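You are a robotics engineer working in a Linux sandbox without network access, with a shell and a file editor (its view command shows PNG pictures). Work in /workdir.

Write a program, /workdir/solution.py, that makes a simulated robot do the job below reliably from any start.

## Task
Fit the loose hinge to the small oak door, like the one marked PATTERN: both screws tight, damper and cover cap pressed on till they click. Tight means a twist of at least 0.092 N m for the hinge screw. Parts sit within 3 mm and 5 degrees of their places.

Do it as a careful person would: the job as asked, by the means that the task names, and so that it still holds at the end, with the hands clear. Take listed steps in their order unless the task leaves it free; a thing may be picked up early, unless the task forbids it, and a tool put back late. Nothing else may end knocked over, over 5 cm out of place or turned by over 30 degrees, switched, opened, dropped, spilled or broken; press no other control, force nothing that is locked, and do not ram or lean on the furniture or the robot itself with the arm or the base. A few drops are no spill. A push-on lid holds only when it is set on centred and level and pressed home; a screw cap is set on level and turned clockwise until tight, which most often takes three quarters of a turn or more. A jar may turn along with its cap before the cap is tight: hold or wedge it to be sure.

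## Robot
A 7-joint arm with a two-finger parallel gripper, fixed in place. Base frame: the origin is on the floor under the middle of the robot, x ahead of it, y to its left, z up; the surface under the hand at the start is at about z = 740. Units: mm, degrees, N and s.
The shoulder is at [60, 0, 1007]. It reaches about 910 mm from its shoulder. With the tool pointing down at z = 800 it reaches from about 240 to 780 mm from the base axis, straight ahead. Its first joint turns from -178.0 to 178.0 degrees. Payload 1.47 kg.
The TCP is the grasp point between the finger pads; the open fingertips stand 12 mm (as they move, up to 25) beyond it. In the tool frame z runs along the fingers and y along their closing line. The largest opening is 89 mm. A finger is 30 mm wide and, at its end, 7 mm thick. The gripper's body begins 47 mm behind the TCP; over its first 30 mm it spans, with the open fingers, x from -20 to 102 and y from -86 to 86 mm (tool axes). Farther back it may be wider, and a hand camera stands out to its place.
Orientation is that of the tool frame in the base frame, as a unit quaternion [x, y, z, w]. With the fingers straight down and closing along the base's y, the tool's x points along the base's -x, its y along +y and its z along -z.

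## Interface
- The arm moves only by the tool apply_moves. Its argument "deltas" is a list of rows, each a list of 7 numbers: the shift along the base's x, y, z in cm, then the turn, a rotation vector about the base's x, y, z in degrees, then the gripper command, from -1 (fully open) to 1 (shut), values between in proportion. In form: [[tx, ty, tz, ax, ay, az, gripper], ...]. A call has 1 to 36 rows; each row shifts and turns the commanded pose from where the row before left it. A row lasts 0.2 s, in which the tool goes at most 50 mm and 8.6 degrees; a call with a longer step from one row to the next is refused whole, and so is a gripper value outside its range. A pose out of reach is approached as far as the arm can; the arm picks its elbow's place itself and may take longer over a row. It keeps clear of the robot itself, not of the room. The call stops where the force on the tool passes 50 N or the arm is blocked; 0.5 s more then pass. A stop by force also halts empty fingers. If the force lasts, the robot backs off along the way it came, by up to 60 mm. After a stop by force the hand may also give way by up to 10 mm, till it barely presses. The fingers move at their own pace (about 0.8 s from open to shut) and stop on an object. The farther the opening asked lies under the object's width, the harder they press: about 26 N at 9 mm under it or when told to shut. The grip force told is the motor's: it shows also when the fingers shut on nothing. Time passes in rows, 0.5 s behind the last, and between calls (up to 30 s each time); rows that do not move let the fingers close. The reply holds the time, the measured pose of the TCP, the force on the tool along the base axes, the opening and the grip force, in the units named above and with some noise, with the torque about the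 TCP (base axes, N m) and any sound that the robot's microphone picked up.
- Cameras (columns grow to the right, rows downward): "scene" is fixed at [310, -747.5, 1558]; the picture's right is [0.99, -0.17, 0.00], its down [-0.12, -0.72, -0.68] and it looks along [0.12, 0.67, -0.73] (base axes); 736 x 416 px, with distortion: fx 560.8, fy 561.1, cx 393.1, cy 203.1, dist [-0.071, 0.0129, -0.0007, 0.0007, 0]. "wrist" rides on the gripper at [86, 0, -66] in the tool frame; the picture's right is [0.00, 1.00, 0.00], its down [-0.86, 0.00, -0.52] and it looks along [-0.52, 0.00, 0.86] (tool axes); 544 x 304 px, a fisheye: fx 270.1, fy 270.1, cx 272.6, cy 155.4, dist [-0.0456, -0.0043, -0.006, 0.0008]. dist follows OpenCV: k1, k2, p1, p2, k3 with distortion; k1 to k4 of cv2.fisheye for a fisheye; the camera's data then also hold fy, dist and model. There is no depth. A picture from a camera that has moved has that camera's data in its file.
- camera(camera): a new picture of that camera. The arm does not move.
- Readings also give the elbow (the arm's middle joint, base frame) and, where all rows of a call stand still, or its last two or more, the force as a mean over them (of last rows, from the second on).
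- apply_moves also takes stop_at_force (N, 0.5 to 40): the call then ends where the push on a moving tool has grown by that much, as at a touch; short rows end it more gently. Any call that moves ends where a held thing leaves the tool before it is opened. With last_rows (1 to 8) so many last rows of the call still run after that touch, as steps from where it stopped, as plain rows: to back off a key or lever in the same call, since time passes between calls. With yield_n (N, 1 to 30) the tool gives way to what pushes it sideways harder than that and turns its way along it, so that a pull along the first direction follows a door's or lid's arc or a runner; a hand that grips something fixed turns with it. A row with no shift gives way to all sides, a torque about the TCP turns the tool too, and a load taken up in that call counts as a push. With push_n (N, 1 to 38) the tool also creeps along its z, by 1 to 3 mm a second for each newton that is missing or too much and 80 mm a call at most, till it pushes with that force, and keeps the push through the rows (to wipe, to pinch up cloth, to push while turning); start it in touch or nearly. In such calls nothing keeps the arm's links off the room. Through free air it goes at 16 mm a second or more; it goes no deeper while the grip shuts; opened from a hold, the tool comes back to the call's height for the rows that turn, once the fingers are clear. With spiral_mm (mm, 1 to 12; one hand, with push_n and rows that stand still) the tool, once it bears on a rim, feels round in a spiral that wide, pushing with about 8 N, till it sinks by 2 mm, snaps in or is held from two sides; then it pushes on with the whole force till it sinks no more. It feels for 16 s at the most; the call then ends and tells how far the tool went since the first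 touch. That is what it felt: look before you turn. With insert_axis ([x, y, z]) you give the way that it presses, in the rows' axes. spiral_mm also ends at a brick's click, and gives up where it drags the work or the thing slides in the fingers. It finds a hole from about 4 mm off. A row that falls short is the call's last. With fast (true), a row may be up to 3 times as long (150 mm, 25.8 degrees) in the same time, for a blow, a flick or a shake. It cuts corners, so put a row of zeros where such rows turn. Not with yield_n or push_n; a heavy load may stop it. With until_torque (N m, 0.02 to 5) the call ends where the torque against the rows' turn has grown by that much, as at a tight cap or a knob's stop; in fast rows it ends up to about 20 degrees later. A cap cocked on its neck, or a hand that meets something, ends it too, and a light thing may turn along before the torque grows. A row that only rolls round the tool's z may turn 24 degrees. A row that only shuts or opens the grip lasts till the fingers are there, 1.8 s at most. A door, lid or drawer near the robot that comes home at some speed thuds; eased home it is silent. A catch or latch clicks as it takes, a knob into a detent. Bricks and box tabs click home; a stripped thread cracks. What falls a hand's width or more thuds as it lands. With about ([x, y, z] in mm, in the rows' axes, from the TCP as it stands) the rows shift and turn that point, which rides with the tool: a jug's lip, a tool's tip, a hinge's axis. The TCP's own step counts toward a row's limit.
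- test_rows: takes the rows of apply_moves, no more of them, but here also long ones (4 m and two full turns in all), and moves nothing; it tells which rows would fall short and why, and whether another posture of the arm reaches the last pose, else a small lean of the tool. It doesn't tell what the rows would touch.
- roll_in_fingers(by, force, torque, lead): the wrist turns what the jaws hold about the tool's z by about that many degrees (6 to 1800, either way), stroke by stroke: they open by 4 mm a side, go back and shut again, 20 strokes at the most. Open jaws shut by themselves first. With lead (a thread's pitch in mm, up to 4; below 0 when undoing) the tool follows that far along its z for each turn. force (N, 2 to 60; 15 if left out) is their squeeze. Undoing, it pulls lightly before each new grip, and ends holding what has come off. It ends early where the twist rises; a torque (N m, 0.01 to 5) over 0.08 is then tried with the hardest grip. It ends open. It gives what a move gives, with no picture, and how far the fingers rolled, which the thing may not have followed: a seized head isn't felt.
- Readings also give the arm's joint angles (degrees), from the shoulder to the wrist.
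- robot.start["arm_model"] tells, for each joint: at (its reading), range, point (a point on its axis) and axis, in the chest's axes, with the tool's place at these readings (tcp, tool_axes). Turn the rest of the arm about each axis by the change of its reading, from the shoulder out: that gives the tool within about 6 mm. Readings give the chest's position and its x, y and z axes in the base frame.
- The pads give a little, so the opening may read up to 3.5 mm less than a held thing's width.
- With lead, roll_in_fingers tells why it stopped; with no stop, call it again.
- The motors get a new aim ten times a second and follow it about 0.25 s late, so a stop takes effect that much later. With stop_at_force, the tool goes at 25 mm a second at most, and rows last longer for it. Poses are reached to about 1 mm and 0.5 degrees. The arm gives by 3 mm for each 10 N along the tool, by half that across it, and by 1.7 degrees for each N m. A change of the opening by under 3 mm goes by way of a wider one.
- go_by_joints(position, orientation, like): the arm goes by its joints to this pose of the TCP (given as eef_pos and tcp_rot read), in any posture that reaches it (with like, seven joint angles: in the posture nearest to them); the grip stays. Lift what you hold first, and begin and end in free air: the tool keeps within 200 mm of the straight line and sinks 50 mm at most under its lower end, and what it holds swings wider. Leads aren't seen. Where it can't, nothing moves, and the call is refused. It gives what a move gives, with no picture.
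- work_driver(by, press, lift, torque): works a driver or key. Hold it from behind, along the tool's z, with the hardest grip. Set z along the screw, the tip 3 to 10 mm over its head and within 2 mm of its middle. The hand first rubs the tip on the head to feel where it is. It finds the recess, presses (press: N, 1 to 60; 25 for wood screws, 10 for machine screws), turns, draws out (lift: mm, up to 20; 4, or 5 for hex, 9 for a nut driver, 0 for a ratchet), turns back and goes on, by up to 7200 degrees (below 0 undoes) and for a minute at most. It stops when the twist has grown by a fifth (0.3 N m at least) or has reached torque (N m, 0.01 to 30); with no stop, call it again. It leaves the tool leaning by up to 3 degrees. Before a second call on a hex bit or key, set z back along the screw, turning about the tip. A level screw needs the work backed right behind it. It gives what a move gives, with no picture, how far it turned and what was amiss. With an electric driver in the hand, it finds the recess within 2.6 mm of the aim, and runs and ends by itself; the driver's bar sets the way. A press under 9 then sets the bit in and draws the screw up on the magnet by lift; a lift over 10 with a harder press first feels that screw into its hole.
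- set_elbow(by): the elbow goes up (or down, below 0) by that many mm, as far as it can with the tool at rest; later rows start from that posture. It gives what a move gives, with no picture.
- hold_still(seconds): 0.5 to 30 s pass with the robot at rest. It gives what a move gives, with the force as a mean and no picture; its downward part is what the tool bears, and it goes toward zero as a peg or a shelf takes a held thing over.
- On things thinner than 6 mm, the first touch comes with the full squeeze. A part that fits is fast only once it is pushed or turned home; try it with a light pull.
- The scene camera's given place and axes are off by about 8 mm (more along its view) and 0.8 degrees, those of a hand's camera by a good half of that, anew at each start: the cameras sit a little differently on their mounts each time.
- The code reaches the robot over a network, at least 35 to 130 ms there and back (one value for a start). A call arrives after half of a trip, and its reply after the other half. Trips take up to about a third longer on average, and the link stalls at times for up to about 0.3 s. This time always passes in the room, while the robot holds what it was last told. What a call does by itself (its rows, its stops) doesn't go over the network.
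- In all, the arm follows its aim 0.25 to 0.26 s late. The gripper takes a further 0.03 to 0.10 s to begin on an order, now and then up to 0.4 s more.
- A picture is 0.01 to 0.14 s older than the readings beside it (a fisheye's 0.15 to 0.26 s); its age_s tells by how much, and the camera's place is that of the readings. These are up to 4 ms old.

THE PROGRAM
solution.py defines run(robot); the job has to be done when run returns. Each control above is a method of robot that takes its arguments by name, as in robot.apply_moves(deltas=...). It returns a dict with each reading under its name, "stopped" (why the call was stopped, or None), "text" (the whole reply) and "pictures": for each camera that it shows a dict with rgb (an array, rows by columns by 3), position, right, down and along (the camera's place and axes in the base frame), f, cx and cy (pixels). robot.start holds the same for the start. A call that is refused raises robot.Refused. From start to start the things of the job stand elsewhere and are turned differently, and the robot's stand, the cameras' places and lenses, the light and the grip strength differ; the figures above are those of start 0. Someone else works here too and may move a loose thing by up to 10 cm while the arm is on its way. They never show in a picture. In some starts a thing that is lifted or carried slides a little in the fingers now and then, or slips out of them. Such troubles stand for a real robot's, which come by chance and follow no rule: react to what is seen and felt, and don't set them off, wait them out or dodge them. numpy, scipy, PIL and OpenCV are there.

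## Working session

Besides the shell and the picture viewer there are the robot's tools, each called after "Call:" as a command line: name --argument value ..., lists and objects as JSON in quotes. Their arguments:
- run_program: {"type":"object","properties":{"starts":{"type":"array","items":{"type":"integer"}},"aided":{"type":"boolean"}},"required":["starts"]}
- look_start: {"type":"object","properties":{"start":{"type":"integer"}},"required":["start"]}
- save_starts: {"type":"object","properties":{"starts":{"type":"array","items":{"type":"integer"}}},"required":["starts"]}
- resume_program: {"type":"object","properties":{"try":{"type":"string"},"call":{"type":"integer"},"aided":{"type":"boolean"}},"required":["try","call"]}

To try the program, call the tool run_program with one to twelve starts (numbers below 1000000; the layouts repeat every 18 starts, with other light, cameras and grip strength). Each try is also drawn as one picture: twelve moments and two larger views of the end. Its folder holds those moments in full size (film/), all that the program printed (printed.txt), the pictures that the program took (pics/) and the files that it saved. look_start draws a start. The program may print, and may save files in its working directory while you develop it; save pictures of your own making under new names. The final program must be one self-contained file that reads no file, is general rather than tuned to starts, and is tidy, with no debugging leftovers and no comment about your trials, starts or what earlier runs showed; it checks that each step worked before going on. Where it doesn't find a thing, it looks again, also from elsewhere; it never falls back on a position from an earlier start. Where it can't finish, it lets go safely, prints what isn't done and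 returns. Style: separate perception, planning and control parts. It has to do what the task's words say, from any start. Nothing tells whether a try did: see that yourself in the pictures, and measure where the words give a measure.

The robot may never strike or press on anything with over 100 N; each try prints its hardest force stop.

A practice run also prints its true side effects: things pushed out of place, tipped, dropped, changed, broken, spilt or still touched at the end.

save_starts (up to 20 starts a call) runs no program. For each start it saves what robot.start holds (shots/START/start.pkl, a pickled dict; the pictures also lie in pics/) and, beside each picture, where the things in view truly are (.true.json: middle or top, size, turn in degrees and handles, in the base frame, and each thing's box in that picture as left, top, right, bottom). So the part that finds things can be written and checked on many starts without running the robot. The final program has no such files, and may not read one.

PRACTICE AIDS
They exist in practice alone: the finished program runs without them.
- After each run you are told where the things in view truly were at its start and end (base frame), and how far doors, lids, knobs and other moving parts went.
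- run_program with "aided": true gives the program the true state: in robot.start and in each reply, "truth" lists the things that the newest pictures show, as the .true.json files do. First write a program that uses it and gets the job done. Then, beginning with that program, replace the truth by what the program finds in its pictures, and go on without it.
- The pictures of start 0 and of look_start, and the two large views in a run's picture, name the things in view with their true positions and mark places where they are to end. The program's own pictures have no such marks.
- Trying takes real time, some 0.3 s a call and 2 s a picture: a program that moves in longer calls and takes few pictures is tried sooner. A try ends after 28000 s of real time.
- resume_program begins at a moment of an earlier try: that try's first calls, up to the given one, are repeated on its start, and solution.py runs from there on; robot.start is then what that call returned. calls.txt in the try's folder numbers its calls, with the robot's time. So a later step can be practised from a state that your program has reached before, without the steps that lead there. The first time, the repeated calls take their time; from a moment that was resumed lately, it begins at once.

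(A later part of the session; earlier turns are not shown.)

```bash
cd /workdir && cat src/00_head.py src/40_arm.py src/41_worker.py
```

```text
"""Fit a cup hinge to a door: seat it, drive both screws tight, clip on the damper and the cover cap.

The file has five parts: geometry, shapes of the things, perception, planning, and control with the job itself.
Lengths are in mm, angles in degrees, poses are 4 x 4 matrices in the base frame unless named otherwise.
"""
import itertools
from contextlib import suppress
from dataclasses import dataclass, replace
from functools import cache, cached_property, partial
from typing import Callable

import cv2
import numpy as np
from scipy.spatial.transform import Rotation

# ======================================================================================================================
# Geometry
# ======================================================================================================================

X, Y, Z = np.eye(3)


def rot(vector):
    return Rotation.from_rotvec(np.asarray(vector, float), degrees=True).as_matrix()


def rotvec(matrix):
    return Rotation.from_matrix(matrix).as_rotvec(degrees=True)


def pose(position=(0, 0, 0), rotation=np.eye(3)):
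    result = np.eye(4)
    result[:3, :3], result[:3, 3] = rotation, position
    return result


def shift(x=0.0, y=0.0, z=0.0):
    return pose((x, y, z))


def turn(x=0.0, y=0.0, z=0.0):
    return pose(rotation=rot((x, y, z)))


def inverse(frame):
    return pose(-frame[:3, :3].T @ frame[:3, 3], frame[:3, :3].T)


def apply(frame, points):
    return np.asarray(points, float) @ frame[:3, :3].T + frame[:3, 3]


def norm(vectors):
    return np.linalg.norm(vectors, axis=-1)


def unit(vectors):
    return vectors / (norm(vectors)[..., None] + 1e-12)


def wrap(angle):
    return (angle + 180) % 360 - 180


def bearing(vector):
    return np.degrees(np.arctan2(vector[..., 1], vector[..., 0]))


def angle_between(a, b):
    return np.degrees(np.arccos(np.clip(unit(a) @ unit(b), -1, 1)))


def distance(frame, other):
    return norm(frame[:3, 3] - other[:3, 3])


def hand_down(heading, pitch=0.0):
    """Tool orientation with the fingers down and the camera's side towards heading; pitch swings the tips that way."""
    return rot(heading * Z) @ np.diag([1.0, -1, -1]) @ rot(pitch * Y)


def heading_of(tool):
    """The heading of a tool pose (or of many) that points roughly down."""
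    return np.degrees(np.arctan2(tool[..., 0, 1] + tool[..., 1, 0], tool[..., 0, 0] - tool[..., 1, 1]))


def lattice(*axes):
    return np.stack(np.meshgrid(*axes, indexing="ij"), -1).astype(float)


def score_of(entry):
    return entry[0]


class Trouble(Exception):
    """A step did not work."""


class Slip(Trouble):
    """What the fingers held has left them."""


# ======================================================================================================================
# Control
# ======================================================================================================================

class Arm:
    """Moves the hand, and keeps track of the pose and the opening that it was last told."""

    def __init__(self, robot):
        self.robot, self.reading, self.camera = robot, robot.start, Camera()
        self.aim, self.opening, self.clicks = self.tool, FULL_GAP, 0

    @property
    def tool(self):
        return pose(self.reading["eef_pos"], Rotation.from_quat(self.reading["tcp_rot"]).as_matrix())

    @property
    def gap(self):
        return self.reading["finger_gap"]

    @property
    def empty(self):
        """Whether the fingers have shut on nothing."""
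        return self.gap < 1.5

    @property
    def angles(self):
        return self.reading["joint angles"]

    @property
    def load(self):
        """The upward force on the hand."""
        return self.reading.get("mean force", self.reading["wrist_force"])[2]

    def _take(self, reply, poses, guarded=False):
        """Take in the reply to a move through the poses; True where it went to its end."""
        self.reading, stopped = reply, reply["stopped"]
        self.clicks += any(sound in reply.get("heard", "") for sound in ("snap", "click"))
        if not stopped and "out of reach" not in reply["text"]:
            self.aim = poses[-1]
            return True
        tool = self.tool
        passed = [self.aim] + [step for pair in zip([self.aim, *poses], poses) for step in between(*pair, 6)]
        nearest = min(passed, key=lambda step: distance(step, tool) + 40 * np.linalg.norm((step - tool)[:3, :3]))
        self.aim = nearest if "the row's line" in (stopped or "") else tool
        if "left the tool" in (stopped or ""):
            raise Slip("it slipped out of the fingers")
        if not (stopped and guarded):
            raise Trouble(f"the arm did not get there ({stopped or 'out of reach'})")
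        return False

    def move(self, *path, step=45, swing=8.4, rest=0, **guard):
        """Follow a path of poses and finger openings, in rows of at most step mm and swing degrees, then rest some rows.

        Returns False where the guard ended the move early.
        """
        states = [(self.aim, self.opening)]
        for goal in path:
            tool, opening = states[-1]
            if np.isscalar(goal):
                states.append((tool, goal))
            else:
                count = max(distance(tool, goal) / step, norm(rotvec(goal[:3, :3] @ tool[:3, :3].T)) / swing)
                states += [(passed, opening) for passed in between(tool, goal, int(np.ceil(count - 1e-3)))]
        states += states[-1:] * rest
        for at in range(1, len(states), 36):
            tools, openings = zip(*states[at:at + 36])
            rows = [[*((last - first)[:3, 3] / 10).tolist(), *rotvec(last[:3, :3] @ first[:3, :3].T).tolist(),
                     float(np.clip(1 - 2 * opening / FULL_GAP, -1, 1))]
                    for first, last, opening in zip([self.aim, *tools], tools, openings)]
            self.opening = openings[-1]
            if not self._take(self.robot.apply_moves(deltas=rows, **guard), tools, bool(guard)):
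                return False
        return True

    def swing(self, path, posture):
        """Go to the path's end by the joints, or along the path where that is refused."""
        try:
            self._take(self.robot.go_by_joints(position=path[-1][:3, 3].tolist(), like=posture.tolist(),
                                               orientation=Rotation.from_matrix(path[-1][:3, :3]).as_quat().tolist()), path)
        except self.robot.Refused:
            self.move(*path[::3], path[-1])

    def lift(self, height, **options):
        return self.move(shift(z=height) @ self.aim, **options)

    def touch(self, depth, force=4):
        """Go down slowly by at most depth; True at a touch.

        Each stop shifts the commanded pose a little, unannounced; so the aim is first drawn towards the measured pose.
        """
        start, self.aim = self.aim, between(self.aim, self.tool, 2)[0]
        return not self.move(shift(z=-1) @ start, shift(z=-depth) @ start, step=max(0.6, depth / 28), stop_at_force=force)

    def grip(self, opening):
        if opening != self.opening:
            self.move(opening)

    def look(self):
        self.move(self.aim, rest=1)
        return View(self.robot.camera(camera="wrist")["pictures"]["wrist"], self.camera, self.reading["eef_pos"], self.gap)

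    def overview(self):
        return View(self.robot.camera(camera="scene")["pictures"]["scene"], Camera())


SURVEY_SPOTS = ((-190, -170), (-190, 90), (-190, 330), (20, 350), (220, 320), (220, 60), (90, -170))
SEARCH = np.array([pose(0.6 * count ** 0.5 * rot(137.5 * count * Z) @ X) for count in (0, *range(24))])   # an even spiral


class Worker:
    """Looks for things, picks them up, carries them and puts them down."""

    def __init__(self, robot):
        self.arm, self.kinematics = Arm(robot), Kinematics(robot.start)
        self.scene = self.held = self.hold = self.held_width = None
        self.failed_picks, self.troubles_in_hand = [], 0

    def planner(self, without=None):
        return Planner(self.kinematics, self.scene.terrain(without or self.held))

    def travel(self, tool):
        """Go to a pose. A held thing goes slowly and low where the arm allows it, and comes down feeling its way."""
        arm, planner = self.arm, self.planner()
        points, path = hand_points(round(arm.gap)), []
        if self.held:
            points = np.vstack([points, apply(inverse(self.hold), self.held.shape.cloud(8))])
            path = planner.carriage(arm.angles, arm.aim, tool, points)
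            arm.move(*path, step=21)
        if not path or self.kinematics.twisted(arm.angles, arm.aim):
            swing, posture = planner.route(arm.angles, arm.aim, tool, points)
            arm.move(swing[0])
            arm.swing(swing, posture)
        arm.move(tool, **{"step": 5, "stop_at_force": 6} if self.held else {})

    def look_at(self, point, reach, count, twist=0):
        views = []
        for tool in self.planner().views(point, reach, count, twist):
            self.travel(tool)
            self.arm.grip(FULL_GAP)
            views.append(self.arm.look())
        return views

    def survey(self, twist=0):
        return [view for x, y in SURVEY_SPOTS for view in self.look_at(apply(self.scene.jig, (x, y, 25)), 290, 1, twist)]

    def get_bearings(self):
        """Find the jig, calibrate the hand's camera on it, and see roughly where the parts are."""
        views = []
        for attempt in range(4):
            self.scene = Scene(guess_jig([self.arm.overview(), *views])[attempt % 2])
            self.arm.camera.mount = CAMERA_MOUNT
            views = self.look_at(apply(self.scene.jig, (20, 70, 45)), 340, 4, 10 * attempt)
            jig, score = find_jig(views) if views else (None, 0)
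            if score > 0.7:
                break
        else:
            raise Trouble("the door in its jig was not found")
        self.scene = Scene(jig)
        views += self.survey()
        self.arm.camera.tint = table_tint(views, jig)
        close = self.look_at(apply(jig, (-10, 20, 33)), 170, 3)
        self.scene = Scene(calibrate(jig, views + close, (3, 2, 1.5, 1, 1))[0])
        for thing in self.scene.parts:
            thing.frame = next((frame for _, frame in self.scene.candidates(thing, views, 3)), None)

    def leads(self, thing):
        """Frames at which to look for the thing: where it was last seen, round about there, then all over the table."""
        if thing.frame is not None:
            yield thing.frame
            around = self.look_at(thing.middle, 260, 4)
            yield from (frame for _, frame in self.scene.candidates(thing, around, 5)[:2])
        for twist in (0, 20):
            views = self.look_at(apply(self.scene.jig, (20, 70, 45)), 300, 3, twist) + self.survey(twist)
            yield from (frame for _, frame in self.scene.candidates(thing, views, 8)[:4])

    def locate(self, thing):
        """Measure in close views where the thing is, and what lies round it."""
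        best = (0, None, None)
        for lead in self.leads(thing):
            point = apply(lead, thing.shape.middle)
            views = self.look_at(point, 150 + thing.shape.size / 3, 3)
            best = max([best, *((*found, views) for found in self.scene.candidates(thing, views, 2, point))], key=score_of)
            if best[0] > thing.sure:
                break
        if best[0] < 0.75 * thing.sure:
            self.scene.misses.clear()
            raise Trouble(f"the {thing.shape.name} was not found")
        _, thing.frame, views = best
        self.scene.note_clutter(views, thing.middle)

    def choose(self, thing, grips, suits):
        """The best grip that has not failed there yet and whose hold suits what is to follow, or None."""
        def failed(tool):
            return any(distance(tool, other) < 2.5 and np.abs((tool * other)[:3, :3].sum(0)).min() > 0.99
                       for other in self.failed_picks)

        possible = self.planner(thing).grips(thing, grips)
        return next((grip for grip in possible if not failed(thing.frame @ grip.hold) and suits(grip.hold)), None)

    def close_in(self, thing, hover):
        """Go to the hover pose, and make sure that the thing is still below."""
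        self.travel(hover)
        views, frame = best_views([self.arm.look()], thing.middle, self.scene.terrain(thing)), thing.frame
        if views and not shows(views, thing.shape, frame):
            self.locate(thing)
            if distance(thing.frame, frame) > 3:
                raise Trouble(f"the {thing.shape.name} is no longer where it was")
            self.travel(hover)

    def pick(self, thing, grip, exact=True):
        arm, tool = self.arm, thing.frame @ grip.hold
        arm.grip(grip.width + grip.spare)
        self.close_in(thing, backed_off(tool, grip.hover))
        arm.grip(grip.width + grip.spare)
        self.failed_picks.append(tool)
        grazing = self.scene.terrain(thing).clearance([tool], hand_points(grip.width), 0)[0] < (1 if exact else 3)
        if arm.move(shift(z=3 * grazing) @ tool, step=4, stop_at_force=6) and grazing:
            arm.touch(6, 3)
        if distance(arm.tool, tool) > 4:
            raise Trouble(f"the fingers did not get down to the {thing.shape.name}")
        arm.grip(0)
        if arm.empty:
            self.scene.misses.append(thing.middle)
        if arm.empty or (exact and abs(arm.gap - grip.width) > 2):
            raise Trouble(f"the fingers did not get hold of the {thing.shape.name}")
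        self.failed_picks.clear()
        self.held, self.hold, self.held_width = thing, lined_up(inverse(thing.frame) @ arm.tool, thing.shape), grip.width
        self.troubles_in_hand = 0
        arm.lift(12, step=4)

    def drag(self, thing):
        """Draw a thing out of a tight place with the shut fingertips; False where they cannot get at it."""
        arm, path = self.arm, self.planner(thing).dragging(thing)
        if path is None or (thing is self.scene.driver and thing.upright):
            return False
        self.travel(shift(z=HOVER) @ path[0])
        arm.move(0, shift(z=8) @ path[0], step=8)
        arm.touch(12)
        pressed = shift(z=arm.tool[2, 3] - path[0][2, 3] - 1.2)
        arm.move(pressed @ path[0])
        arm.move(pressed @ path[1], step=3, stop_at_force=10)
        thing.frame = pose((arm.tool - pressed @ path[0])[:3, 3] / 2) @ thing.frame
        arm.lift(HOVER)
        self.failed_picks.clear()
        return True

    def rearrange(self, thing):
        """Move a thing to where it can be taken well, and turn it as far towards upright as one grip allows."""
        planner = self.planner(thing)
        if len(self.failed_picks) > 1 and self.drag(thing):
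            return
        for grips in makeshift_grips(thing):
            if grip := self.choose(thing, grips, lambda hold: planner.parking(thing, lined_up(hold, thing.shape)) is not None):
                self.pick(thing, grip, exact=False)
                return self.park()
        self.failed_picks.clear()
        if not self.drag(thing):
            raise Trouble(f"the {thing.shape.name} cannot be gripped where it is")

    def fetch(self, thing, suits):
        """Pick a located thing up with a hold that suits what is to follow; where none can be had, move it first."""
        for _ in range(6):
            if grip := self.choose(thing, working_grips(thing), suits):
                return self.pick(thing, grip)
            self.rearrange(thing)
            self.locate(thing)
        raise Trouble(f"the {thing.shape.name} does not come to lie well")

    def draw_out(self):
        """Lift the screwdriver from its stand, and feel sideways that its tip is free; if not, let it down again."""
        top = shift(z=DRIVER_HOVER - 12) @ self.arm.aim
        self.arm.move(top, step=21)
        if not self.arm.move(top @ shift(y=14), step=3, stop_at_force=3):
            self.arm.move(top)
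            self.arm.touch(DRIVER_HOVER + 4, 5)
            self.release(18, DRIVER_HOVER)
            raise Trouble("the screwdriver slid back into its stand")

    @property
    def held_frame(self):
        return self.arm.tool @ inverse(self.hold)

    def lower(self, frame, start, force):
        """Lower the held thing from start mm over a frame until it bears; returns how far above the frame it stopped."""
        arm, goal = self.arm, frame @ self.hold
        arm.lift(max(0, goal[2, 3] + start - arm.aim[2, 3]))
        if arm.move(shift(z=start) @ goal, step=5, stop_at_force=6):
            arm.touch(start + 3 + force / 3, force)
        return arm.tool[2, 3] - goal[2, 3]

    def release(self, spare=10, hover=HOVER):
        self.held.frame, self.held = self.held_frame, None
        self.arm.grip(self.arm.gap + spare)
        self.arm.move(backed_off(self.arm.aim, hover), step=12)

    def measure_hold(self, frame):
        """Find out anew how the held thing sits in the fingers, by a look and a touch on bare ground."""
        proving, floor = self.planner().proving(self.held.shape, frame, self.hold)
        self.travel(shift(z=25) @ proving @ self.hold)
        view = self.arm.look()
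        if not any(self.arm.touch(55, 3) for _ in range(2)):
            raise Trouble(f"the {self.held.shape.name} has slid too far in the fingers")
        self.hold = fit_hold(self.held.shape, self.hold, view, (view.tool - self.arm.tool)[2, 3], floor)
        self.arm.lift(10)
        if not self.planner().free([shift(z=1) @ frame @ self.hold], self.held_width, 0)[0]:
            raise Trouble(f"the {self.held.shape.name} has slid too far in the fingers")

    def approaches(self, frame, hover):
        """Bring the held thing over a frame and yield places to try round it, measuring the hold anew now and then."""
        self.travel(shift(z=hover) @ frame @ self.hold)
        view = self.arm.look()
        if abs(self.arm.gap - self.held_width) > 2.5:
            raise Trouble(f"the {self.held.shape.name} is no longer held properly")
        if shows([view], self.held.shape, self.held_frame):
            yield from frame @ SEARCH[:5]
        for count in (12, len(SEARCH)):
            self.measure_hold(frame)
            self.travel(shift(z=hover) @ frame @ self.hold)
            yield from frame @ SEARCH[:count]
        raise Trouble(f"the {self.held.shape.name} does not go into place")

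    def insert(self, frame, start, force, slack):
        """Lower the held thing into a frame, until it bears within slack of it."""
        for place in self.approaches(frame, start + 8):
            if abs(self.lower(place, start, force)) < slack:
                return

    def park(self):
        """Put the held thing down: the screwdriver into its stand, a part on free table, upright if the hold allows."""
        frame = self.planner().parking(self.held, self.hold) if self.troubles_in_hand < 3 else None
        if frame is None:
            self.travel(self.planner().laying(self.held, self.hold))
            self.arm.touch(80)
            self.release()
        elif self.held is self.scene.driver:
            self.insert(frame, 60, 5, 20)
            self.release(18, DRIVER_HOVER)
        else:
            self.travel(shift(z=12) @ frame @ self.hold)
            if self.lower(frame, 6, 3) < -3:
                self.arm.touch(HOVER)
            self.release()

    def recover(self):
        """After a Trouble, get the hand empty and clear."""
        arm = self.arm
        with suppress(Trouble):
            arm.move(rest=3)
        if self.held and arm.empty:
            fall = self.scene.terrain(self.held).above(apply(self.held_frame, self.held.shape.middle))
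            self.held.frame, self.held = shift(z=5 - fall) @ self.held_frame, None
        if not self.held:
            arm.grip(min(arm.gap + 8, FULL_GAP))
        arm.move(self.kinematics.within_reach(shift(z=15) @ arm.aim), step=8)
        if self.held:
            self.troubles_in_hand += 1
            self.park()

    def withdraw(self, home):
        self.recover()
        self.travel(home)
        self.arm.grip(FULL_GAP)
```

```bash
cd /workdir && cat src/50_job.py src/90_run.py; cat dev/main.py; cat dev/lg.sh dev/mk.sh
```

```text
# ======================================================================================================================
# The job
# ======================================================================================================================

LEAD, THREAD, RECESS = 2.0, 10, 3   # the screw's advance in a turn, its way in, and the depth of its cross
HEAD = 2                            # from the middle of the screw's head to its top
TIGHT = 0.25                        # N m, with a good margin over what the hinge screw needs


def helix(frame, turns, hold, push=0.0, floor=-np.inf):
    """Tool poses that turn a screw in from its frame, pressing on by push mm but sinking no lower than floor."""
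    return [frame @ shift(z=max(floor, LEAD * (angle - turns[0]) / 360 - push)) @ turn(z=angle) @ hold for angle in turns]


class Job:
    """The steps of fitting the hinge. Each checks its own result and may be run again after a Trouble."""

    def __init__(self, worker):
        self.worker, self.arm, self.scene = worker, worker.arm, worker.scene
        self.holes = {screw: self.scene.jig @ place for screw, place in zip(self.scene.screws, SCREW_PLACES)}
        self.proud = {}        # how far each started screw still stands out
        self.fast = set()      # the screws that are tight and the clips that have clicked

    def fits_at(self, thing, frame):
        """A test of whether a hold lets the hand put the thing in that frame and open there."""
        planner = self.worker.planner(thing)
        return lambda hold: planner.free([frame @ hold, shift(z=HOVER) @ frame @ hold], GRIPS[thing.shape][0].width + 10).all()

    def seat_hinge(self):
        worker, hinge, place = self.worker, self.scene.hinge, self.scene.jig @ HINGE_PLACE
        for _ in range(4):
            worker.locate(hinge)
            if distance(hinge.frame, place) < 2 and angle_between(hinge.frame[:3, 0], place[:3, 0]) < 2.5:
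                return
            worker.fetch(hinge, self.fits_at(hinge, place))
            worker.insert(place, 15, 8, 2)
            worker.release()
        raise Trouble("the hinge does not sit square in its hole")

    def bites(self):
        """Whether the held screw withstands a light pull."""
        seated = self.arm.tool
        self.arm.move(shift(z=2.5) @ seated, rest=3)
        load = self.arm.load
        self.arm.move(seated)
        return load < -2

    def start_screw(self, screw, hole):
        """Set a screw into its hole and turn it with the fingers until its thread bites."""
        worker, planner, mouth = self.worker, self.worker.planner(screw), shift(z=THREAD) @ hole
        worker.locate(screw)
        worker.fetch(screw, lambda hold: len(planner.stroke(mouth, hold, 18)) > 5)
        turns = planner.stroke(mouth, worker.hold, 18)[:19]
        if len(turns) < 3:
            raise Trouble("the screw cannot be turned as it is held")
        mouth, turns = mouth @ turn(z=turns[0]), turns - turns[0]
        for place in worker.approaches(mouth, 14):
            height = worker.lower(place, 6, 3)
            if abs(height) < 1.6:
                self.proud[screw] = THREAD - LEAD * np.ptp(turns) / 360
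                self.arm.move(*helix(place, turns, worker.hold, push=2 - height))
                if self.bites():
                    return worker.release(8, 14)
                del self.proud[screw]
                self.arm.move(*helix(shift(z=6) @ place, turns, worker.hold)[::-1])

    def finger_stroke(self, screw, hole):
        """The most upright hold, clear of the flange, with which the fingers can turn the screw, and its turns."""
        planner = self.worker.planner(screw)
        choices = [(0, inset) for inset in SCREW_INSETS] + [(pitch, SCREW_INSETS[0]) for pitch in range(5, 31, 5)]
        holds = [shift(z=-0.5) @ pinch(0, *choice) for choice in choices]
        strokes = [planner.stroke(hole, hold, 15)[:19] for hold in holds]
        best = np.argmax([len(turns) * 0.97 ** pitch for turns, (pitch, _) in zip(strokes, choices)])
        if len(strokes[best]) < 3:
            raise Trouble("the fingers cannot turn the screw there")
        return holds[best], strokes[best]

    def feel_head(self, screw, hole, above):
        """Measure with the shut fingertips how far the screw stands out."""
        self.arm.move(above, 3)
        self.arm.touch(THREAD + 8)
        tips = inverse(hole) @ self.arm.tool @ shift(z=fingertip(0))
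        self.proud[screw] = tips[:3, 3] @ tips[:3, 2] / tips[2, 2] - HEAD
        screw.frame = shift(z=self.proud[screw]) @ hole
        self.arm.move(above, 15)
        if self.proud[screw] < -1.5:
            del self.proud[screw]
            raise Trouble("the screw is not in its hole")

    def run_down(self, screw, hole):
        """Turn the started screw in with the fingers, as long as they get a good hold of its head."""
        hold, turns = self.finger_stroke(screw, hole)
        upright = hold[2, 2] < -0.9999
        swing, least, sunk = (20, 2, 3.5) if upright else (8.4, 3.5, 5.8)
        turns = turns[::2] if upright else turns
        above = shift(z=THREAD + 8) @ hole @ turn(z=turns[0]) @ hold
        self.worker.travel(above)
        for _ in range(4):
            before = self.proud[screw]
            with suppress(Slip):
                for proud in np.arange(before, max(least, before - 6), -LEAD * np.ptp(turns) / 360):
                    height = max(0, proud - sunk)
                    back = [shift(z=height + 1) @ hole @ turn(z=angle) @ hold for angle in turns[::-1]]
                    forth = helix(shift(z=height) @ hole, turns, hold, 1, -height)
                    self.arm.move(shift(z=-1) @ back[-1], 0, *forth, 15, *back, step=4, swing=swing)
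            self.arm.lift(8)
            self.feel_head(screw, hole, above)
            if not least + 1 < self.proud[screw] < before - 0.5:
                return

    def set_screw(self, screw):
        if screw not in self.proud:
            self.start_screw(screw, self.holes[screw])
        self.arm.grip(15)
        self.run_down(screw, self.holes[screw])

    def drive(self, screw, hole):
        """Turn the screw with the held screwdriver, in quarter turns, until the twist says that it is tight."""
        worker, proud = self.worker, max(0, self.proud[screw])
        bottom = shift(z=HEAD - RECESS) @ hole
        turns = worker.planner().stroke(bottom, worker.hold, 27)
        if len(turns) < 13:
            raise Trouble("the screwdriver cannot be turned as it is held")
        turns = turns[len(turns) // 2 - 6:][:13]
        bottom, turns, clear = bottom @ turn(z=turns[0]), turns - turns[0], proud + RECESS + 3
        for place in worker.approaches(bottom, 14):
            for _ in range(int(4 * (proud + 1.5) / LEAD)):
                height = worker.lower(place, clear, 4)
                if not -2 < height < proud + RECESS + 1:
                    break
                if not self.arm.move(*helix(place, turns, worker.hold, 3 - height), swing=3.8, until_torque=TIGHT):
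                    self.fast.add(screw)
                    return self.arm.lift(14, step=4)
                engaged = (worker.held_frame - place)[2, 3] < proud + 1
                self.arm.move(*helix(shift(z=clear + 1) @ place, turns, worker.hold)[::-1], step=4)
                if not engaged:
                    break

    def tighten(self):
        worker, driver = self.worker, self.scene.driver
        planner, loose = worker.planner(driver), [screw for screw in self.holes if screw not in self.fast]
        if not loose:
            return
        worker.locate(driver)
        worker.fetch(driver, lambda hold: all(len(planner.stroke(self.holes[screw], hold, 27)) > 14 for screw in loose))
        worker.draw_out()
        for screw in loose:
            self.drive(screw, self.holes[screw])

    def put_driver_back(self):
        worker, driver = self.worker, self.scene.driver
        if worker.held:
            worker.park()
        for _ in range(3):
            worker.locate(driver)
            if distance(driver.frame, self.scene.jig @ DRIVER_PLACE) < 4:
                return
            worker.rearrange(driver)
        raise Trouble("the screwdriver is not in its stand")

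    def clip_on(self, clip, offset):
        """Press the damper or the cap onto the hinge's arm until it clicks, and see that it stays."""
        worker, seat = self.worker, self.scene.hinge.frame @ offset
        if clip not in self.fast:
            worker.locate(clip)
            worker.fetch(clip, self.fits_at(clip, seat))
            clicks = self.arm.clicks
            for place in worker.approaches(seat, 24):
                worker.lower(place, 11, 20)
                if self.arm.clicks > clicks:
                    break
            self.fast.add(clip)
            worker.release()
        if not shows(worker.look_at(clip.middle, 160, 2), clip.shape, seat):
            self.fast.remove(clip)
            raise Trouble(f"the {clip.shape.name} did not stay on")

    def steps(self):
        return [("seat the hinge", self.seat_hinge),
                ("set the first screw", partial(self.set_screw, self.scene.screws[0])),
                ("set the second screw", partial(self.set_screw, self.scene.screws[1])),
                ("tighten the screws", self.tighten),
                ("put the screwdriver back", self.put_driver_back),
                ("measure the fixed hinge", partial(self.worker.locate, self.scene.hinge)),
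                ("press the damper on", partial(self.clip_on, self.scene.damper, DAMPER_PLACE)),
                ("press the cover cap on", partial(self.clip_on, self.scene.cap, CAP_PLACE))]


def persist(worker, name, step, tries=10):
    """Run a step until it works, with the hand made empty and clear before each new try; False if it never does."""
    for attempt in range(tries):
        try:
            if attempt:
                worker.recover()
            step()
            return True
        except (Trouble, worker.arm.robot.Refused) as trouble:
            print(f"While trying to {name}: {trouble}.")
    return False


def run(robot):
    worker = Worker(robot)
    home = worker.arm.tool
    if not persist(worker, "find the work", worker.get_bearings, 2):
        print("Not done: the whole job.")
        return
    undone = list(itertools.dropwhile(lambda step: persist(worker, *step), Job(worker).steps()))
    persist(worker, "withdraw", partial(worker.withdraw, home), 3)
    print(f"Not done: {', '.join(name for name, _ in undone)}." if undone else "The hinge is fitted.")
exec(open('/workdir/dev/all.py').read())
#!/bin/bash
# lg.sh RUN [FROM TO]: notes only, or all lines between two calls
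if [ -z "$2" ]; then grep -h '^####' /workdir/runs/$1/log.txt | cut -c6-190 | sed -E 's/ +/ /g; s/\[ /[/g; s/\. /  /g; s/ +/ /g'
else awk -v a=$2 -v b=$3 '$1+0==$1{n=$1} n>=a&&n<=b' /workdir/runs/$1/log.txt | sed -E "s/the commanded pose/CP/; s/, / /g; s/-?0\.0 -?0\.0 -?0\.0\]/]/; s/'stop_at_force': /F/; s/ +/ /g" | cut -c1-210; fi
#!/bin/bash
# mk.sh RUN CALL FIRST [LAST] [extra code]
cat > /workdir/solution.py <<EOT
exec(open('/workdir/dev/all.py').read())
def run(robot):
    w,j=restore(robot,'$1',$2);DEV['verbose']=1
    $5
    try:
        for step in j.steps()[$3:$4]:
            if not persist(w,*step): break
    except Exception: traceback.print_exc(file=__import__('sys').stdout,limit=-3)
    checkpoint('end');dump()
EOT
```

```bash
cd /workdir && cat src/31_plan.py src/32_grips.py src/33_planner.py
```

```text
class Terrain:
    """How high things stand over each spot of the table. What clears it also clears it anywhere straight above."""
    CELL, SIZE = 1.5, 1000

    def __init__(self, jig, clouds=()):
        self.jig, self.to_jig = jig, inverse(jig)
        self.heights = np.zeros((self.SIZE, self.SIZE), np.float32)
        for x0, x1, y0, y1, _, top in JIG.boxes + KEEP_OUT:
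            (i0, i1), (j0, j1) = self._cells(np.array([[x0, y0], [x1, y1]]))
            patch = self.heights[i0:i1 + 1, j0:j1 + 1]
            np.maximum(patch, top, out=patch)
        cv2.circle(self.heights, (self.SIZE // 2,) * 2, round(CUP_RADIUS / self.CELL), CUP_FLOOR, -1)
        for cloud in clouds:
            points = apply(self.to_jig, cloud)
            np.maximum.at(self.heights, self._cells(points), points[:, 2])
        self.widened = {0: self.heights}

    def _cells(self, points):
        cells = np.clip(np.rint(points[..., :2] / self.CELL).astype(int) + self.SIZE // 2, 0, self.SIZE - 1)
        return cells[..., 0], cells[..., 1]

    def above(self, points, margin=0):
        """How far the points are above all that stands within margin of them."""
        if margin not in self.widened:
            width = 2 * int(np.ceil(margin / self.CELL)) + 1
            self.widened[margin] = cv2.dilate(self.heights, cv2.getStructuringElement(cv2.MORPH_ELLIPSE, (width, width)))
        points = apply(self.to_jig, points)
        return points[..., 2] - self.widened[margin][self._cells(points)]

    def clearance(self, frames, points, margin):
        """For each frame, the least height over the terrain of points that ride with it."""
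        return np.array([self.above(apply(frame, points), margin).min() for frame in frames])


HOVER, DRIVER_HOVER = 32, 66


@dataclass(frozen=True, eq=False)
class Grip:
    """A way to hold a thing: the tool's pose in the thing's frame, its width there, the spare opening, and a cost."""
    hold: np.ndarray
    width: float
    spare: float
    cost: float
    hover: float = HOVER


def pinch(heading, pitch, inset=15):
    """The tool's pose for closed fingers whose lowest corner is at z = 0 and at most inset from the z axis."""
    side, inset = (1 if pitch >= 0 else -1), (min(inset, 15 - abs(pitch) / 3) if pitch else inset)
    return turn(z=heading) @ pose(-side * inset * X, hand_down(0, pitch)) @ shift(15 * side, 0, -fingertip(0))


def pinches(width, spots, headings, pitches, spares):
    """Grips at spots (x, z of the fingers' lowest corner, cost); upright ones and wide openings cost least."""
    return [Grip(shift(x, 0, z) @ pinch(heading, pitch), width, spare, cost + abs(pitch) + spares[0] - spare)
            for (x, z, cost), heading, pitch, spare in itertools.product(spots, headings, pitches, spares)]


def in_rest(rest, grips):
    """Grips that were laid out level round a thing that rests turned."""
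    return [replace(grip, hold=inverse(rest) @ grip.hold) for grip in grips]


PITCHES = (0, 10, -10, 20, -20, 30, -30, 42, -42)
SCREW_INSETS = (9, 21)   # off the middle of the pads, so that their corners clear the hinge's link as they turn
GRIPS = {
    HINGE: pinches(18, [(x, z, abs(x + 42) / 2 + 2 * abs(z - 6)) for x in (-35, -42, -50, -60, -70, -80) for z in (2, 6, 9, 12)],
                   (0, 180), PITCHES, (16, 8)),
    DAMPER: pinches(24, [(0, 3, 0), (0, 9, 6), (-8, 3, 8), (8, 3, 8)], (0, 180), PITCHES, (16, 8)),
    CAP: pinches(24, [(0, 2, 0), (0, 5, 6), (-10, 2, 8), (10, 2, 8)], (0, 180), PITCHES, (16, 8)),
    SCREW: [Grip(shift(z=-6.5) @ pinch(heading, pitch, inset), 9, spare, abs(pitch) + 10 * bool(pitch) + inset / 4 - spare)
            for heading in range(0, 360, 15) for pitch in PITCHES for inset in SCREW_INSETS[:1 if pitch else 2] for spare in (12, 7)],
    DRIVER: [Grip(pose(130 * Z, hand_down(heading, pitch)) @ shift(z=-10), 27, 18, pitch, DRIVER_HOVER)
             for heading in range(0, 360, 45) for pitch in range(0, 66, 5)]}
# Taken from behind with the hand nearly level, a lying screw points along the fingers.
RAISING_GRIPS = in_rest(SCREW_LYING, pinches(9, [(2.7, -4.5, 0)], (180,), (60,), (12, 7)))
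# So does a lying screwdriver; but its length lets the hand set it up with a steeper grip as well.
LIFTING_GRIPS = [Grip(inverse(DRIVER_LYING) @ shift(along, 0, -11) @ pinch(heading, side * pitch), 27, spare, -pitch - spare - 20 * side)
                 for along in (130, 145) for heading, side in ((180, 1), (0, -1)) for pitch in range(0, 61, 10)
                 for spare in (18, 8)]
SHAFT_GRIPS = in_rest(DRIVER_LYING, pinches(6, [(x, z, 3 * z - x) for x in (64, 55, 40, 25) for z in (-7, -4, -2)],
                                            (0, 180), PITCHES, (12, 7)))


def working_grips(thing):
    """Grips with which the thing, as it rests, can be put into its place."""
    return GRIPS[thing.shape] if thing.upright else RAISING_GRIPS if thing.shape is SCREW else []


def levelled(thing, heading):
    """The frame and size of the thing as it rests, on z = 0 round the z axis, with x towards the heading."""
    rest = turn(z=-heading) @ pose(rotation=thing.frame[:3, :3])
    points = apply(rest, thing.shape.cloud(8))
    size = np.ptp(points, axis=0)
    return pose(-points.min(0) - size * [0.5, 0.5, 0]) @ rest, size


def tipping_grips(thing):
    """Slanted grips that let the hand tip a thing over by a right angle: onto its underside, or from its back onto its end."""
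    rest, (length, width, _) = levelled(thing, bearing(-thing.frame[:3, 2 if thing.frame[2, 2] > -0.6 else 0]))
    return in_rest(rest, pinches(round(width), [(length / 2 - 22.5, 2, 0)], (0,), (55,), (14, 7))
                   + pinches(round(width), [(length / 2 - 23.2, 2, 0)], (180,), (-35,), (14, 7)))


def grabs(thing):
    """Grips from all round, which leave it to the closing fingers to line the thing up."""
    grips, height = [], 0.6 if thing.shape is SCREW else 2.5
    for heading in range(0, 360, 10):
        rest, (length, width, _) = levelled(thing, heading)
        spots = [(x, height, 4 * width + abs(x) / 2) for x in np.linspace(-1, 1, 9) * (length / 4 + 9)]
        grips += in_rest(rest, pinches(round(width), spots, (0,), (0,), (12, 6))
                         + pinches(round(width), spots[4:5], (0,), (20, -20, 42, -42), (12, 6)))
    return grips


def askew(grips, yaws):
    """The grips with the hand leant sideways and turned."""
    tips = shift(z=fingertip(0))
    return [replace(grip, cost=grip.cost + 2 * abs(roll) + abs(yaw),
                    hold=grip.hold @ tips @ turn(x=roll) @ turn(z=yaw) @ shift(z=-abs(roll) / 4) @ inverse(tips))
            for grip in grips for roll in (0, 12, -12, 24, -24) for yaw in yaws]


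def makeshift_grips(thing):
    """Sets of grips with which to move a thing to a better place, the best set first."""
    if thing.shape is DRIVER:
        return [LIFTING_GRIPS, SHAFT_GRIPS, askew(LIFTING_GRIPS + SHAFT_GRIPS, (0,))]
    if thing.shape is HINGE:
        return [GRIPS[HINGE], askew(GRIPS[HINGE], (0, 25, -25))]
    all_round = grabs(thing)
    return [working_grips(thing) or tipping_grips(thing), all_round, askew(all_round[1::2], (0,))]


def lined_up(hold, shape):
    """The hold after the pads have centred the thing and turned it flat against them."""
    held = inverse(hold)
    if shape.boxes:
        across = max(np.vstack([held[:3, :3].T, -held[:3, :3].T]), key=lambda axis: axis[1])
    else:
        across = unit(Y - held[1, 2] * held[:3, 2]) if abs(held[1, 2]) < 0.8 else Y
    swing = unit(np.cross(across, Y)) * angle_between(across, Y)
    held = nudge(held, (0, 0, 0, *swing), shift(z=fingertip(0) - 6))
    return inverse(shift(y=-apply(held, shape.middle)[1]) @ held)


def backed_off(tool, height):
    """The pose from which the fingers come down on a thing: above, but with no shift along their closing line."""
    return pose(height * unit(Z - tool[2, 1] * tool[:3, 1])) @ tool


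def viewing_pose(target, reach, side, tilt, heading):
    """The tool pose that puts the camera at reach from the target, tilted from straight above towards side."""
    rotation = rot(tilt * rot(side * Z) @ Y) @ hand_down(heading, CAMERA_TILT)
    return pose(target - rotation @ apply(CAMERA_MOUNT, reach * Z), rotation)


def between(first, last, count):
    """Poses evenly spaced on the straight way from first to last; first is left out."""
    swing = rotvec(last[:3, :3] @ first[:3, :3].T)
    return [pose(first[:3, 3] + part * (last - first)[:3, 3], rot(part * swing) @ first[:3, :3])
            for part in np.arange(1, count + 1) / count]


def detour(jig, start, end):
    """The corners of a short way between two points that keeps off the pitfalls as far as it can."""
    def cost(way):
        steps = np.concatenate([line(first, last, 2) for first, last in zip(way, way[1:])])
        return len(steps) + 4 * sum(over(steps, [box]).sum() for box in PITFALLS)

    start, end = apply(inverse(jig), [start, end]) * [1, 1, 0]
    ways = ([start, *via, end] for count in range(4) for via in itertools.permutations(WAYPOINTS, count))
    return apply(jig, min(ways, key=cost))


class Planner:
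    """Chooses views, ways, grips and strokes for one state of the table."""

    def __init__(self, kinematics, terrain):
        self.kinematics, self.terrain = kinematics, terrain

    def reaches(self, tools, like=None):
        angles, reached = self.kinematics.solve(tools, like)
        return reached & (self.terrain.above(self.kinematics.forearm(angles), 12).min(1) > 0)

    def free(self, tools, gap, margin=1.5):
        """Which of the poses the arm can take with the hand clear of everything."""
        free = self.terrain.clearance(tools, hand_points(gap), margin) > 0
        if free.any():
            free[free] = self.reaches(np.asarray(tools)[free])
        return free

    def views(self, target, reach, count, twist=0):
        """Tool poses that see the target from directions as different as the arm and the surroundings allow."""
        sights = [(0, 0)] + [(side + twist, tilt) for tilt in (18, 36) for side in range(0, 360, 30)]
        options = list(itertools.product((0, 60, 130), sights, np.arange(-120, 121, 40) + twist))
        for way in range(0, 400, 40):
            aim, azimuth = target + way * self.kinematics.easier(target), self.kinematics.azimuth(target)
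            tools = np.array([viewing_pose(aim, reach + more, azimuth + side, tilt, azimuth + heading)
                              for more, (side, tilt), heading in options])
            lean = angle_between(tools[:, :3, 2], -Z)
            cost = lean / 6 + [more / 5 + abs(heading) / 30 for more, _, heading in options]
            usable = (lean < 48) & (self.terrain.clearance(tools, hand_points(FULL_GAP), 12) > 15)
            usable[usable] = self.free(tools[usable], FULL_GAP)
            if usable.any():
                break
        else:
            return []
        tools, eyes = tools[usable], (tools[usable] @ CAMERA_MOUNT)[:, :3, 3]
        hidden = self.terrain.above(np.linspace(target, eyes, 60)[3:]).min(0) < 0
        cost, directions = cost[usable] + 60 * hidden, unit(eyes - target)
        chosen = [np.argmin(cost + angle_between(directions, Z))]
        while len(chosen) < count:
            apart = np.min([angle_between(directions, directions[index]) for index in chosen], 0)
            chosen.append(np.argmin(cost - apart))
        return list(tools[chosen[::-1]])

    def route(self, angles, start, end, points):
        """The tool's poses in the lowest clear swing by the joints from over start to over end, and the last posture."""
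        def clear(tools, margin):
            return self.terrain.clearance(tools, points, margin).min() > margin

        for rise in range(0, 400, 25):
            level = min(start[2, 3], end[2, 3]) + rise
            tops = [tool if tool[2, 3] >= level else self.kinematics.within_reach(shift(z=level - tool[2, 3]) @ tool)
                    for tool in (start, end)]
            postures = np.linspace(self.kinematics.solve(tops[:1], angles)[0][0], self.kinematics.solve(tops[1:])[0][0], 40)
            swing = [tops[0], *self.kinematics.forward(postures[2:-2])[0], tops[1]]
            slanted = [between(tool, top, 10) for tool, top in zip((start, end), tops) if norm((top - tool)[:2, 3]) > 1]
            if (clear(swing, 12) and all(clear(tools, 0) for tools in slanted)
                    and self.terrain.above(self.kinematics.forearm(postures), 12).min() > 0):
                return swing, postures[-1]
        raise Trouble("there is no clear way for the arm")

    def carriage(self, angles, start, end, points):
        """Tool poses that lead low over the ground from start to end; none if out of reach or if the wrist might flip."""
        first, last = self.kinematics.solve([start], angles)[0][0], self.kinematics.solve([end])[0][0]
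        way = detour(self.terrain.jig, start[:3, 3], end[:3, 3])
        for corners in (way, way[[0, -1]]):
            ways = np.r_[0, np.cumsum(norm(np.diff(corners, axis=0)))]
            postures = np.linspace(first, last, int(max(ways[-1] / 16, np.abs(last - first).max() / 6)) + 2)
            tools, steps = self.kinematics.forward(postures)[0], np.arange(len(postures))
            tools[:, :3, 3] = np.transpose([np.interp(steps / steps[-1] * ways[-1], ways, axis) for axis in corners.T])
            tools[0], tools[-1] = start, end
            lowest = tools[:, 2, 3] + 8 - self.terrain.clearance(tools, points, 12)
            lowest[[0, -1]] = np.maximum(lowest, tools[:, 2, 3])[[0, -1]]
            tools[:, 2, 3] = (lowest - 12 * np.maximum(np.abs(steps - steps[:, None]) - 1, 0)).max(1)
            if first[5] * last[5] > 0 and self.reaches(tools, postures).all():
                return list(tools)
        return []

    def grips(self, thing, grips):
        """Those of the grips that can be taken on the thing where it is, best first."""
        if not grips:
            return
        tools = thing.frame @ np.array([grip.hold for grip in grips])
        sweeps = (apply(tool, np.vstack([hand_points(grip.width), hand_points(grip.width + grip.spare)]))
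                  for tool, grip in zip(tools, grips))
        tight = np.array([[self.terrain.above(sweep, margin).min() <= 0 for margin in (1.5, 4.5, 12)] for sweep in sweeps])
        cost = (tight @ [0, 12, 4] + [grip.cost for grip in grips] + angle_between(tools[:, :3, 2], -Z) / 5
                + np.abs(wrap(heading_of(tools) - self.kinematics.azimuth(thing.middle))) / 30)
        order = [index for index in np.argsort(cost) if not tight[index, 0]]
        for at in range(0, len(order), 60):
            batch = order[at:at + 60]
            hovers = [backed_off(tools[index], grips[index].hover) for index in batch]
            yield from (grips[index] for index in np.compress(self.reaches(tools[batch]) & self.reaches(hovers), batch))

    def dragging(self, thing):
        """Two tool poses between which the shut fingertips, set on top of the thing, draw it into the open; or None."""
        def crowding(way):
            return sum(weight * (self.terrain.above(cloud + part * way, margin) < -2).sum()
                       for part in (0.3, 0.6, 1) for margin, weight in ((0, 4), (12, 1)))

        cloud = apply(thing.frame, thing.shape.cloud())
        top = cloud[np.argmax(cloud[:, 2] - norm((cloud - cloud.mean(0))[:, :2]) / 4)]
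        starts = np.array([pose(top) @ pinch(heading, 0) @ shift(x, y)
                           for heading in range(0, 360, 15) for x in (-10, 0, 10) for y in (-3, 0, 3)])
        starts = starts[self.free(shift(z=-1) @ starts, 0) & self.reaches(shift(z=HOVER) @ starts)]
        for way in sorted(circle(Z, 30, 8)[0], key=crowding)[:8]:
            for start in sorted(starts, key=lambda tool: tool[:3, 3] @ way):
                if self.free(between(start, pose(way) @ start, 8), 0).all():
                    return start, pose(way) @ start
        return None

    def stroke(self, frame, hold, gap):
        """The longest run of clockwise turns about the frame's z that the hand can make with this hold."""
        turns = self.kinematics.azimuth(frame[:3, 3]) - heading_of(frame @ hold) + np.arange(150, -151, -7.5)
        tools = np.array([frame @ turn(z=angle) @ hold for angle in turns])
        free = self.free(tools, gap) & self.reaches(shift(z=15) @ tools)
        free[1:] &= np.abs(np.diff(self.kinematics.solve(tools)[0], axis=0)).max(1) < 45
        runs = [list(run) for usable, run in itertools.groupby(range(len(turns)), lambda index: free[index]) if usable]
        return turns[max(runs, key=len, default=[])]

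    def level_spots(self, near, room):
        """Spots with that much bare, level ground round them; near ones that are easy to reach come first."""
        x0, x1, _, y1 = TABLE
        spots = apply(self.terrain.jig, box_points((x0 + 70, x1 - 70, -170, y1 - 70, 0, 0), 25))
        spots[:, 2] -= self.terrain.above(spots)
        around = np.concatenate([circle(Z, radius, 15)[0] for radius in line(5, room, 15)])
        spots = spots[np.abs(self.terrain.above(spots[:, None] + around, 12)).max(1) < 1]
        awkward = np.maximum(np.abs(self.kinematics.radius(spots) - 520) - 70, 0)
        return spots[np.argsort(norm(spots - near) + 2 * awkward)]

    def proving(self, shape, frame, hold):
        """A frame, turned like the given one, in which the held thing just touches bare ground; and that ground's height."""
        spots, cloud = self.level_spots(frame[:3, 3], 32), shape.cloud(8) @ frame[:3, :3].T
        for spot in sorted(spots, key=lambda spot: -round(spot[2])):
            proving = pose(spot - cloud[:, 2].min() * Z, frame[:3, :3])
            if (self.terrain.above(cloud + proving[:3, 3], 12).min() > -1
                    and self.free([shift(z=height) @ proving @ hold for height in (3, HOVER)], 40).all()):
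                return proving, spot[2]
        raise Trouble("there is no bare ground within reach")

    def parking_spots(self, thing):
        spots = self.level_spots(thing.middle, min(thing.shape.size / 2 + 25, 80))
        return spots[apply(self.terrain.to_jig, spots)[:, 2] < 1][:60:6]

    def stand(self, hold):
        """The least turned frame in which the screwdriver can be set into its stand with this hold, or None."""
        frames = self.terrain.jig @ DRIVER_PLACE @ np.array([turn(z=yaw) for yaw in sorted(range(-180, 180, 45), key=abs)])
        return next(iter(frames[self.free(frames @ hold, 45) & self.reaches(shift(z=DRIVER_HOVER) @ frames @ hold)]), None)

    def parking(self, thing, hold):
        """A frame for the thing, as upright as the hold allows, from which it can be taken well; or None."""
        if thing.shape is DRIVER and hold[2, 3] > HANDLE[:, 2].min():
            return self.stand(hold)
        rests = [rest for rest in (resting(thing.shape, rest) for rest in RESTS[thing.shape])
                 if (rest @ hold)[2, 2] < -0.45 and apply(rest @ hold, hand_points(20))[:, 2].min() > -2]
        for rest in rests:
            for spot in self.parking_spots(thing):
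                inwards = pose(spot) @ turn(z=self.kinematics.azimuth(spot) + 180)
                frames = np.array([inwards @ turn(z=angle) @ rest for angle in sorted(range(-180, 180, 30), key=abs)])
                for frame in frames[self.free(shift(z=2) @ frames @ hold, 40) & self.reaches(shift(z=HOVER) @ frames @ hold)]:
                    parked = replace(thing, frame=frame)
                    if next(self.grips(parked, makeshift_grips(parked)[0]), None):
                        return frame
        return None

    def laying(self, thing, hold):
        """The tool pose over free table that, once lowered, leaves the held thing the least way to topple."""
        cloud, options = apply(inverse(hold), thing.shape.cloud(8)), []
        for spot, pitch in itertools.product(self.parking_spots(thing), range(-40, 61, 20)):
            rotation = hand_down(self.kinematics.azimuth(spot), pitch)
            middle, bottom = rotation @ cloud.mean(0), (np.vstack([cloud, hand_points(40)]) @ rotation[2]).min()
            tool = pose(spot - (middle[0], middle[1], bottom - 40), rotation)
            if self.free([tool, shift(z=-38) @ tool], 40).all():
                options.append((middle[2] - bottom, tool))
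        if not options:
            raise Trouble("there is no free table within reach")
        return min(options, key=score_of)[1]
```

View /workdir/runs/034_start29/film.png

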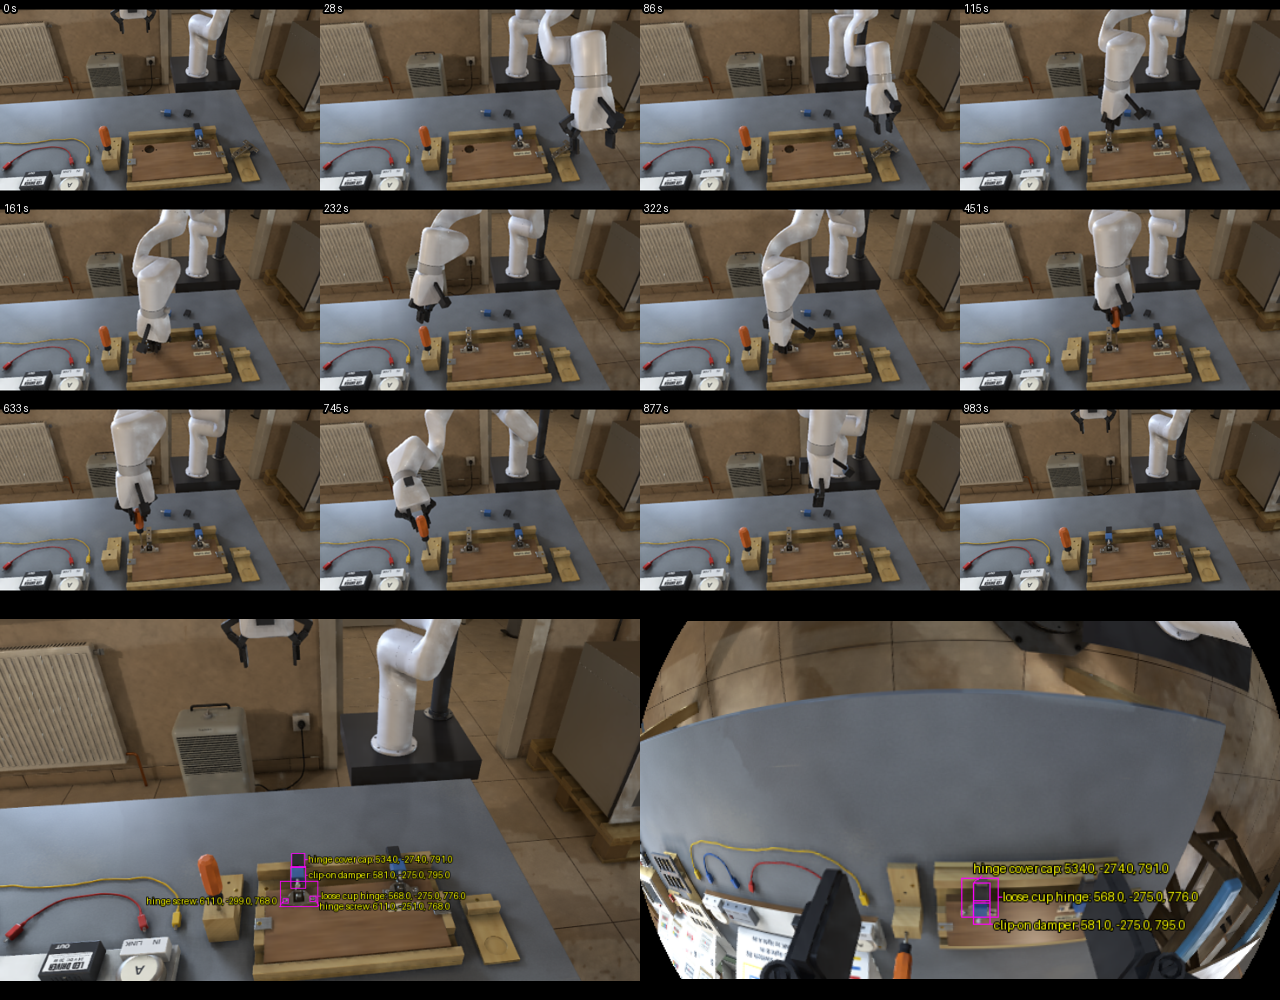

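```bash
cd /workdir && grep -n -i -E "stopped|left|limit" runs/034_start29/calls.txt | head -5; wc -l runs/034_start29/calls.txt; head -5 runs/034_start29/calls.txt | cut -c1-300; cat dev/all.py; ls runs/034_start29/pics | wc -l
```

```text
517 runs/034_start29/calls.txt
1 0.1 s camera
2 2.6 s go_by_joints
3 3.4 s apply_moves
4 3.5 s camera
5 5.9 s go_by_joints
import glob
for _f in sorted(glob.glob('/workdir/src/[0-9]*.py'))+['/workdir/dev/hooks.py']: exec(compile(open(_f).read(),_f,'exec'))
150
```

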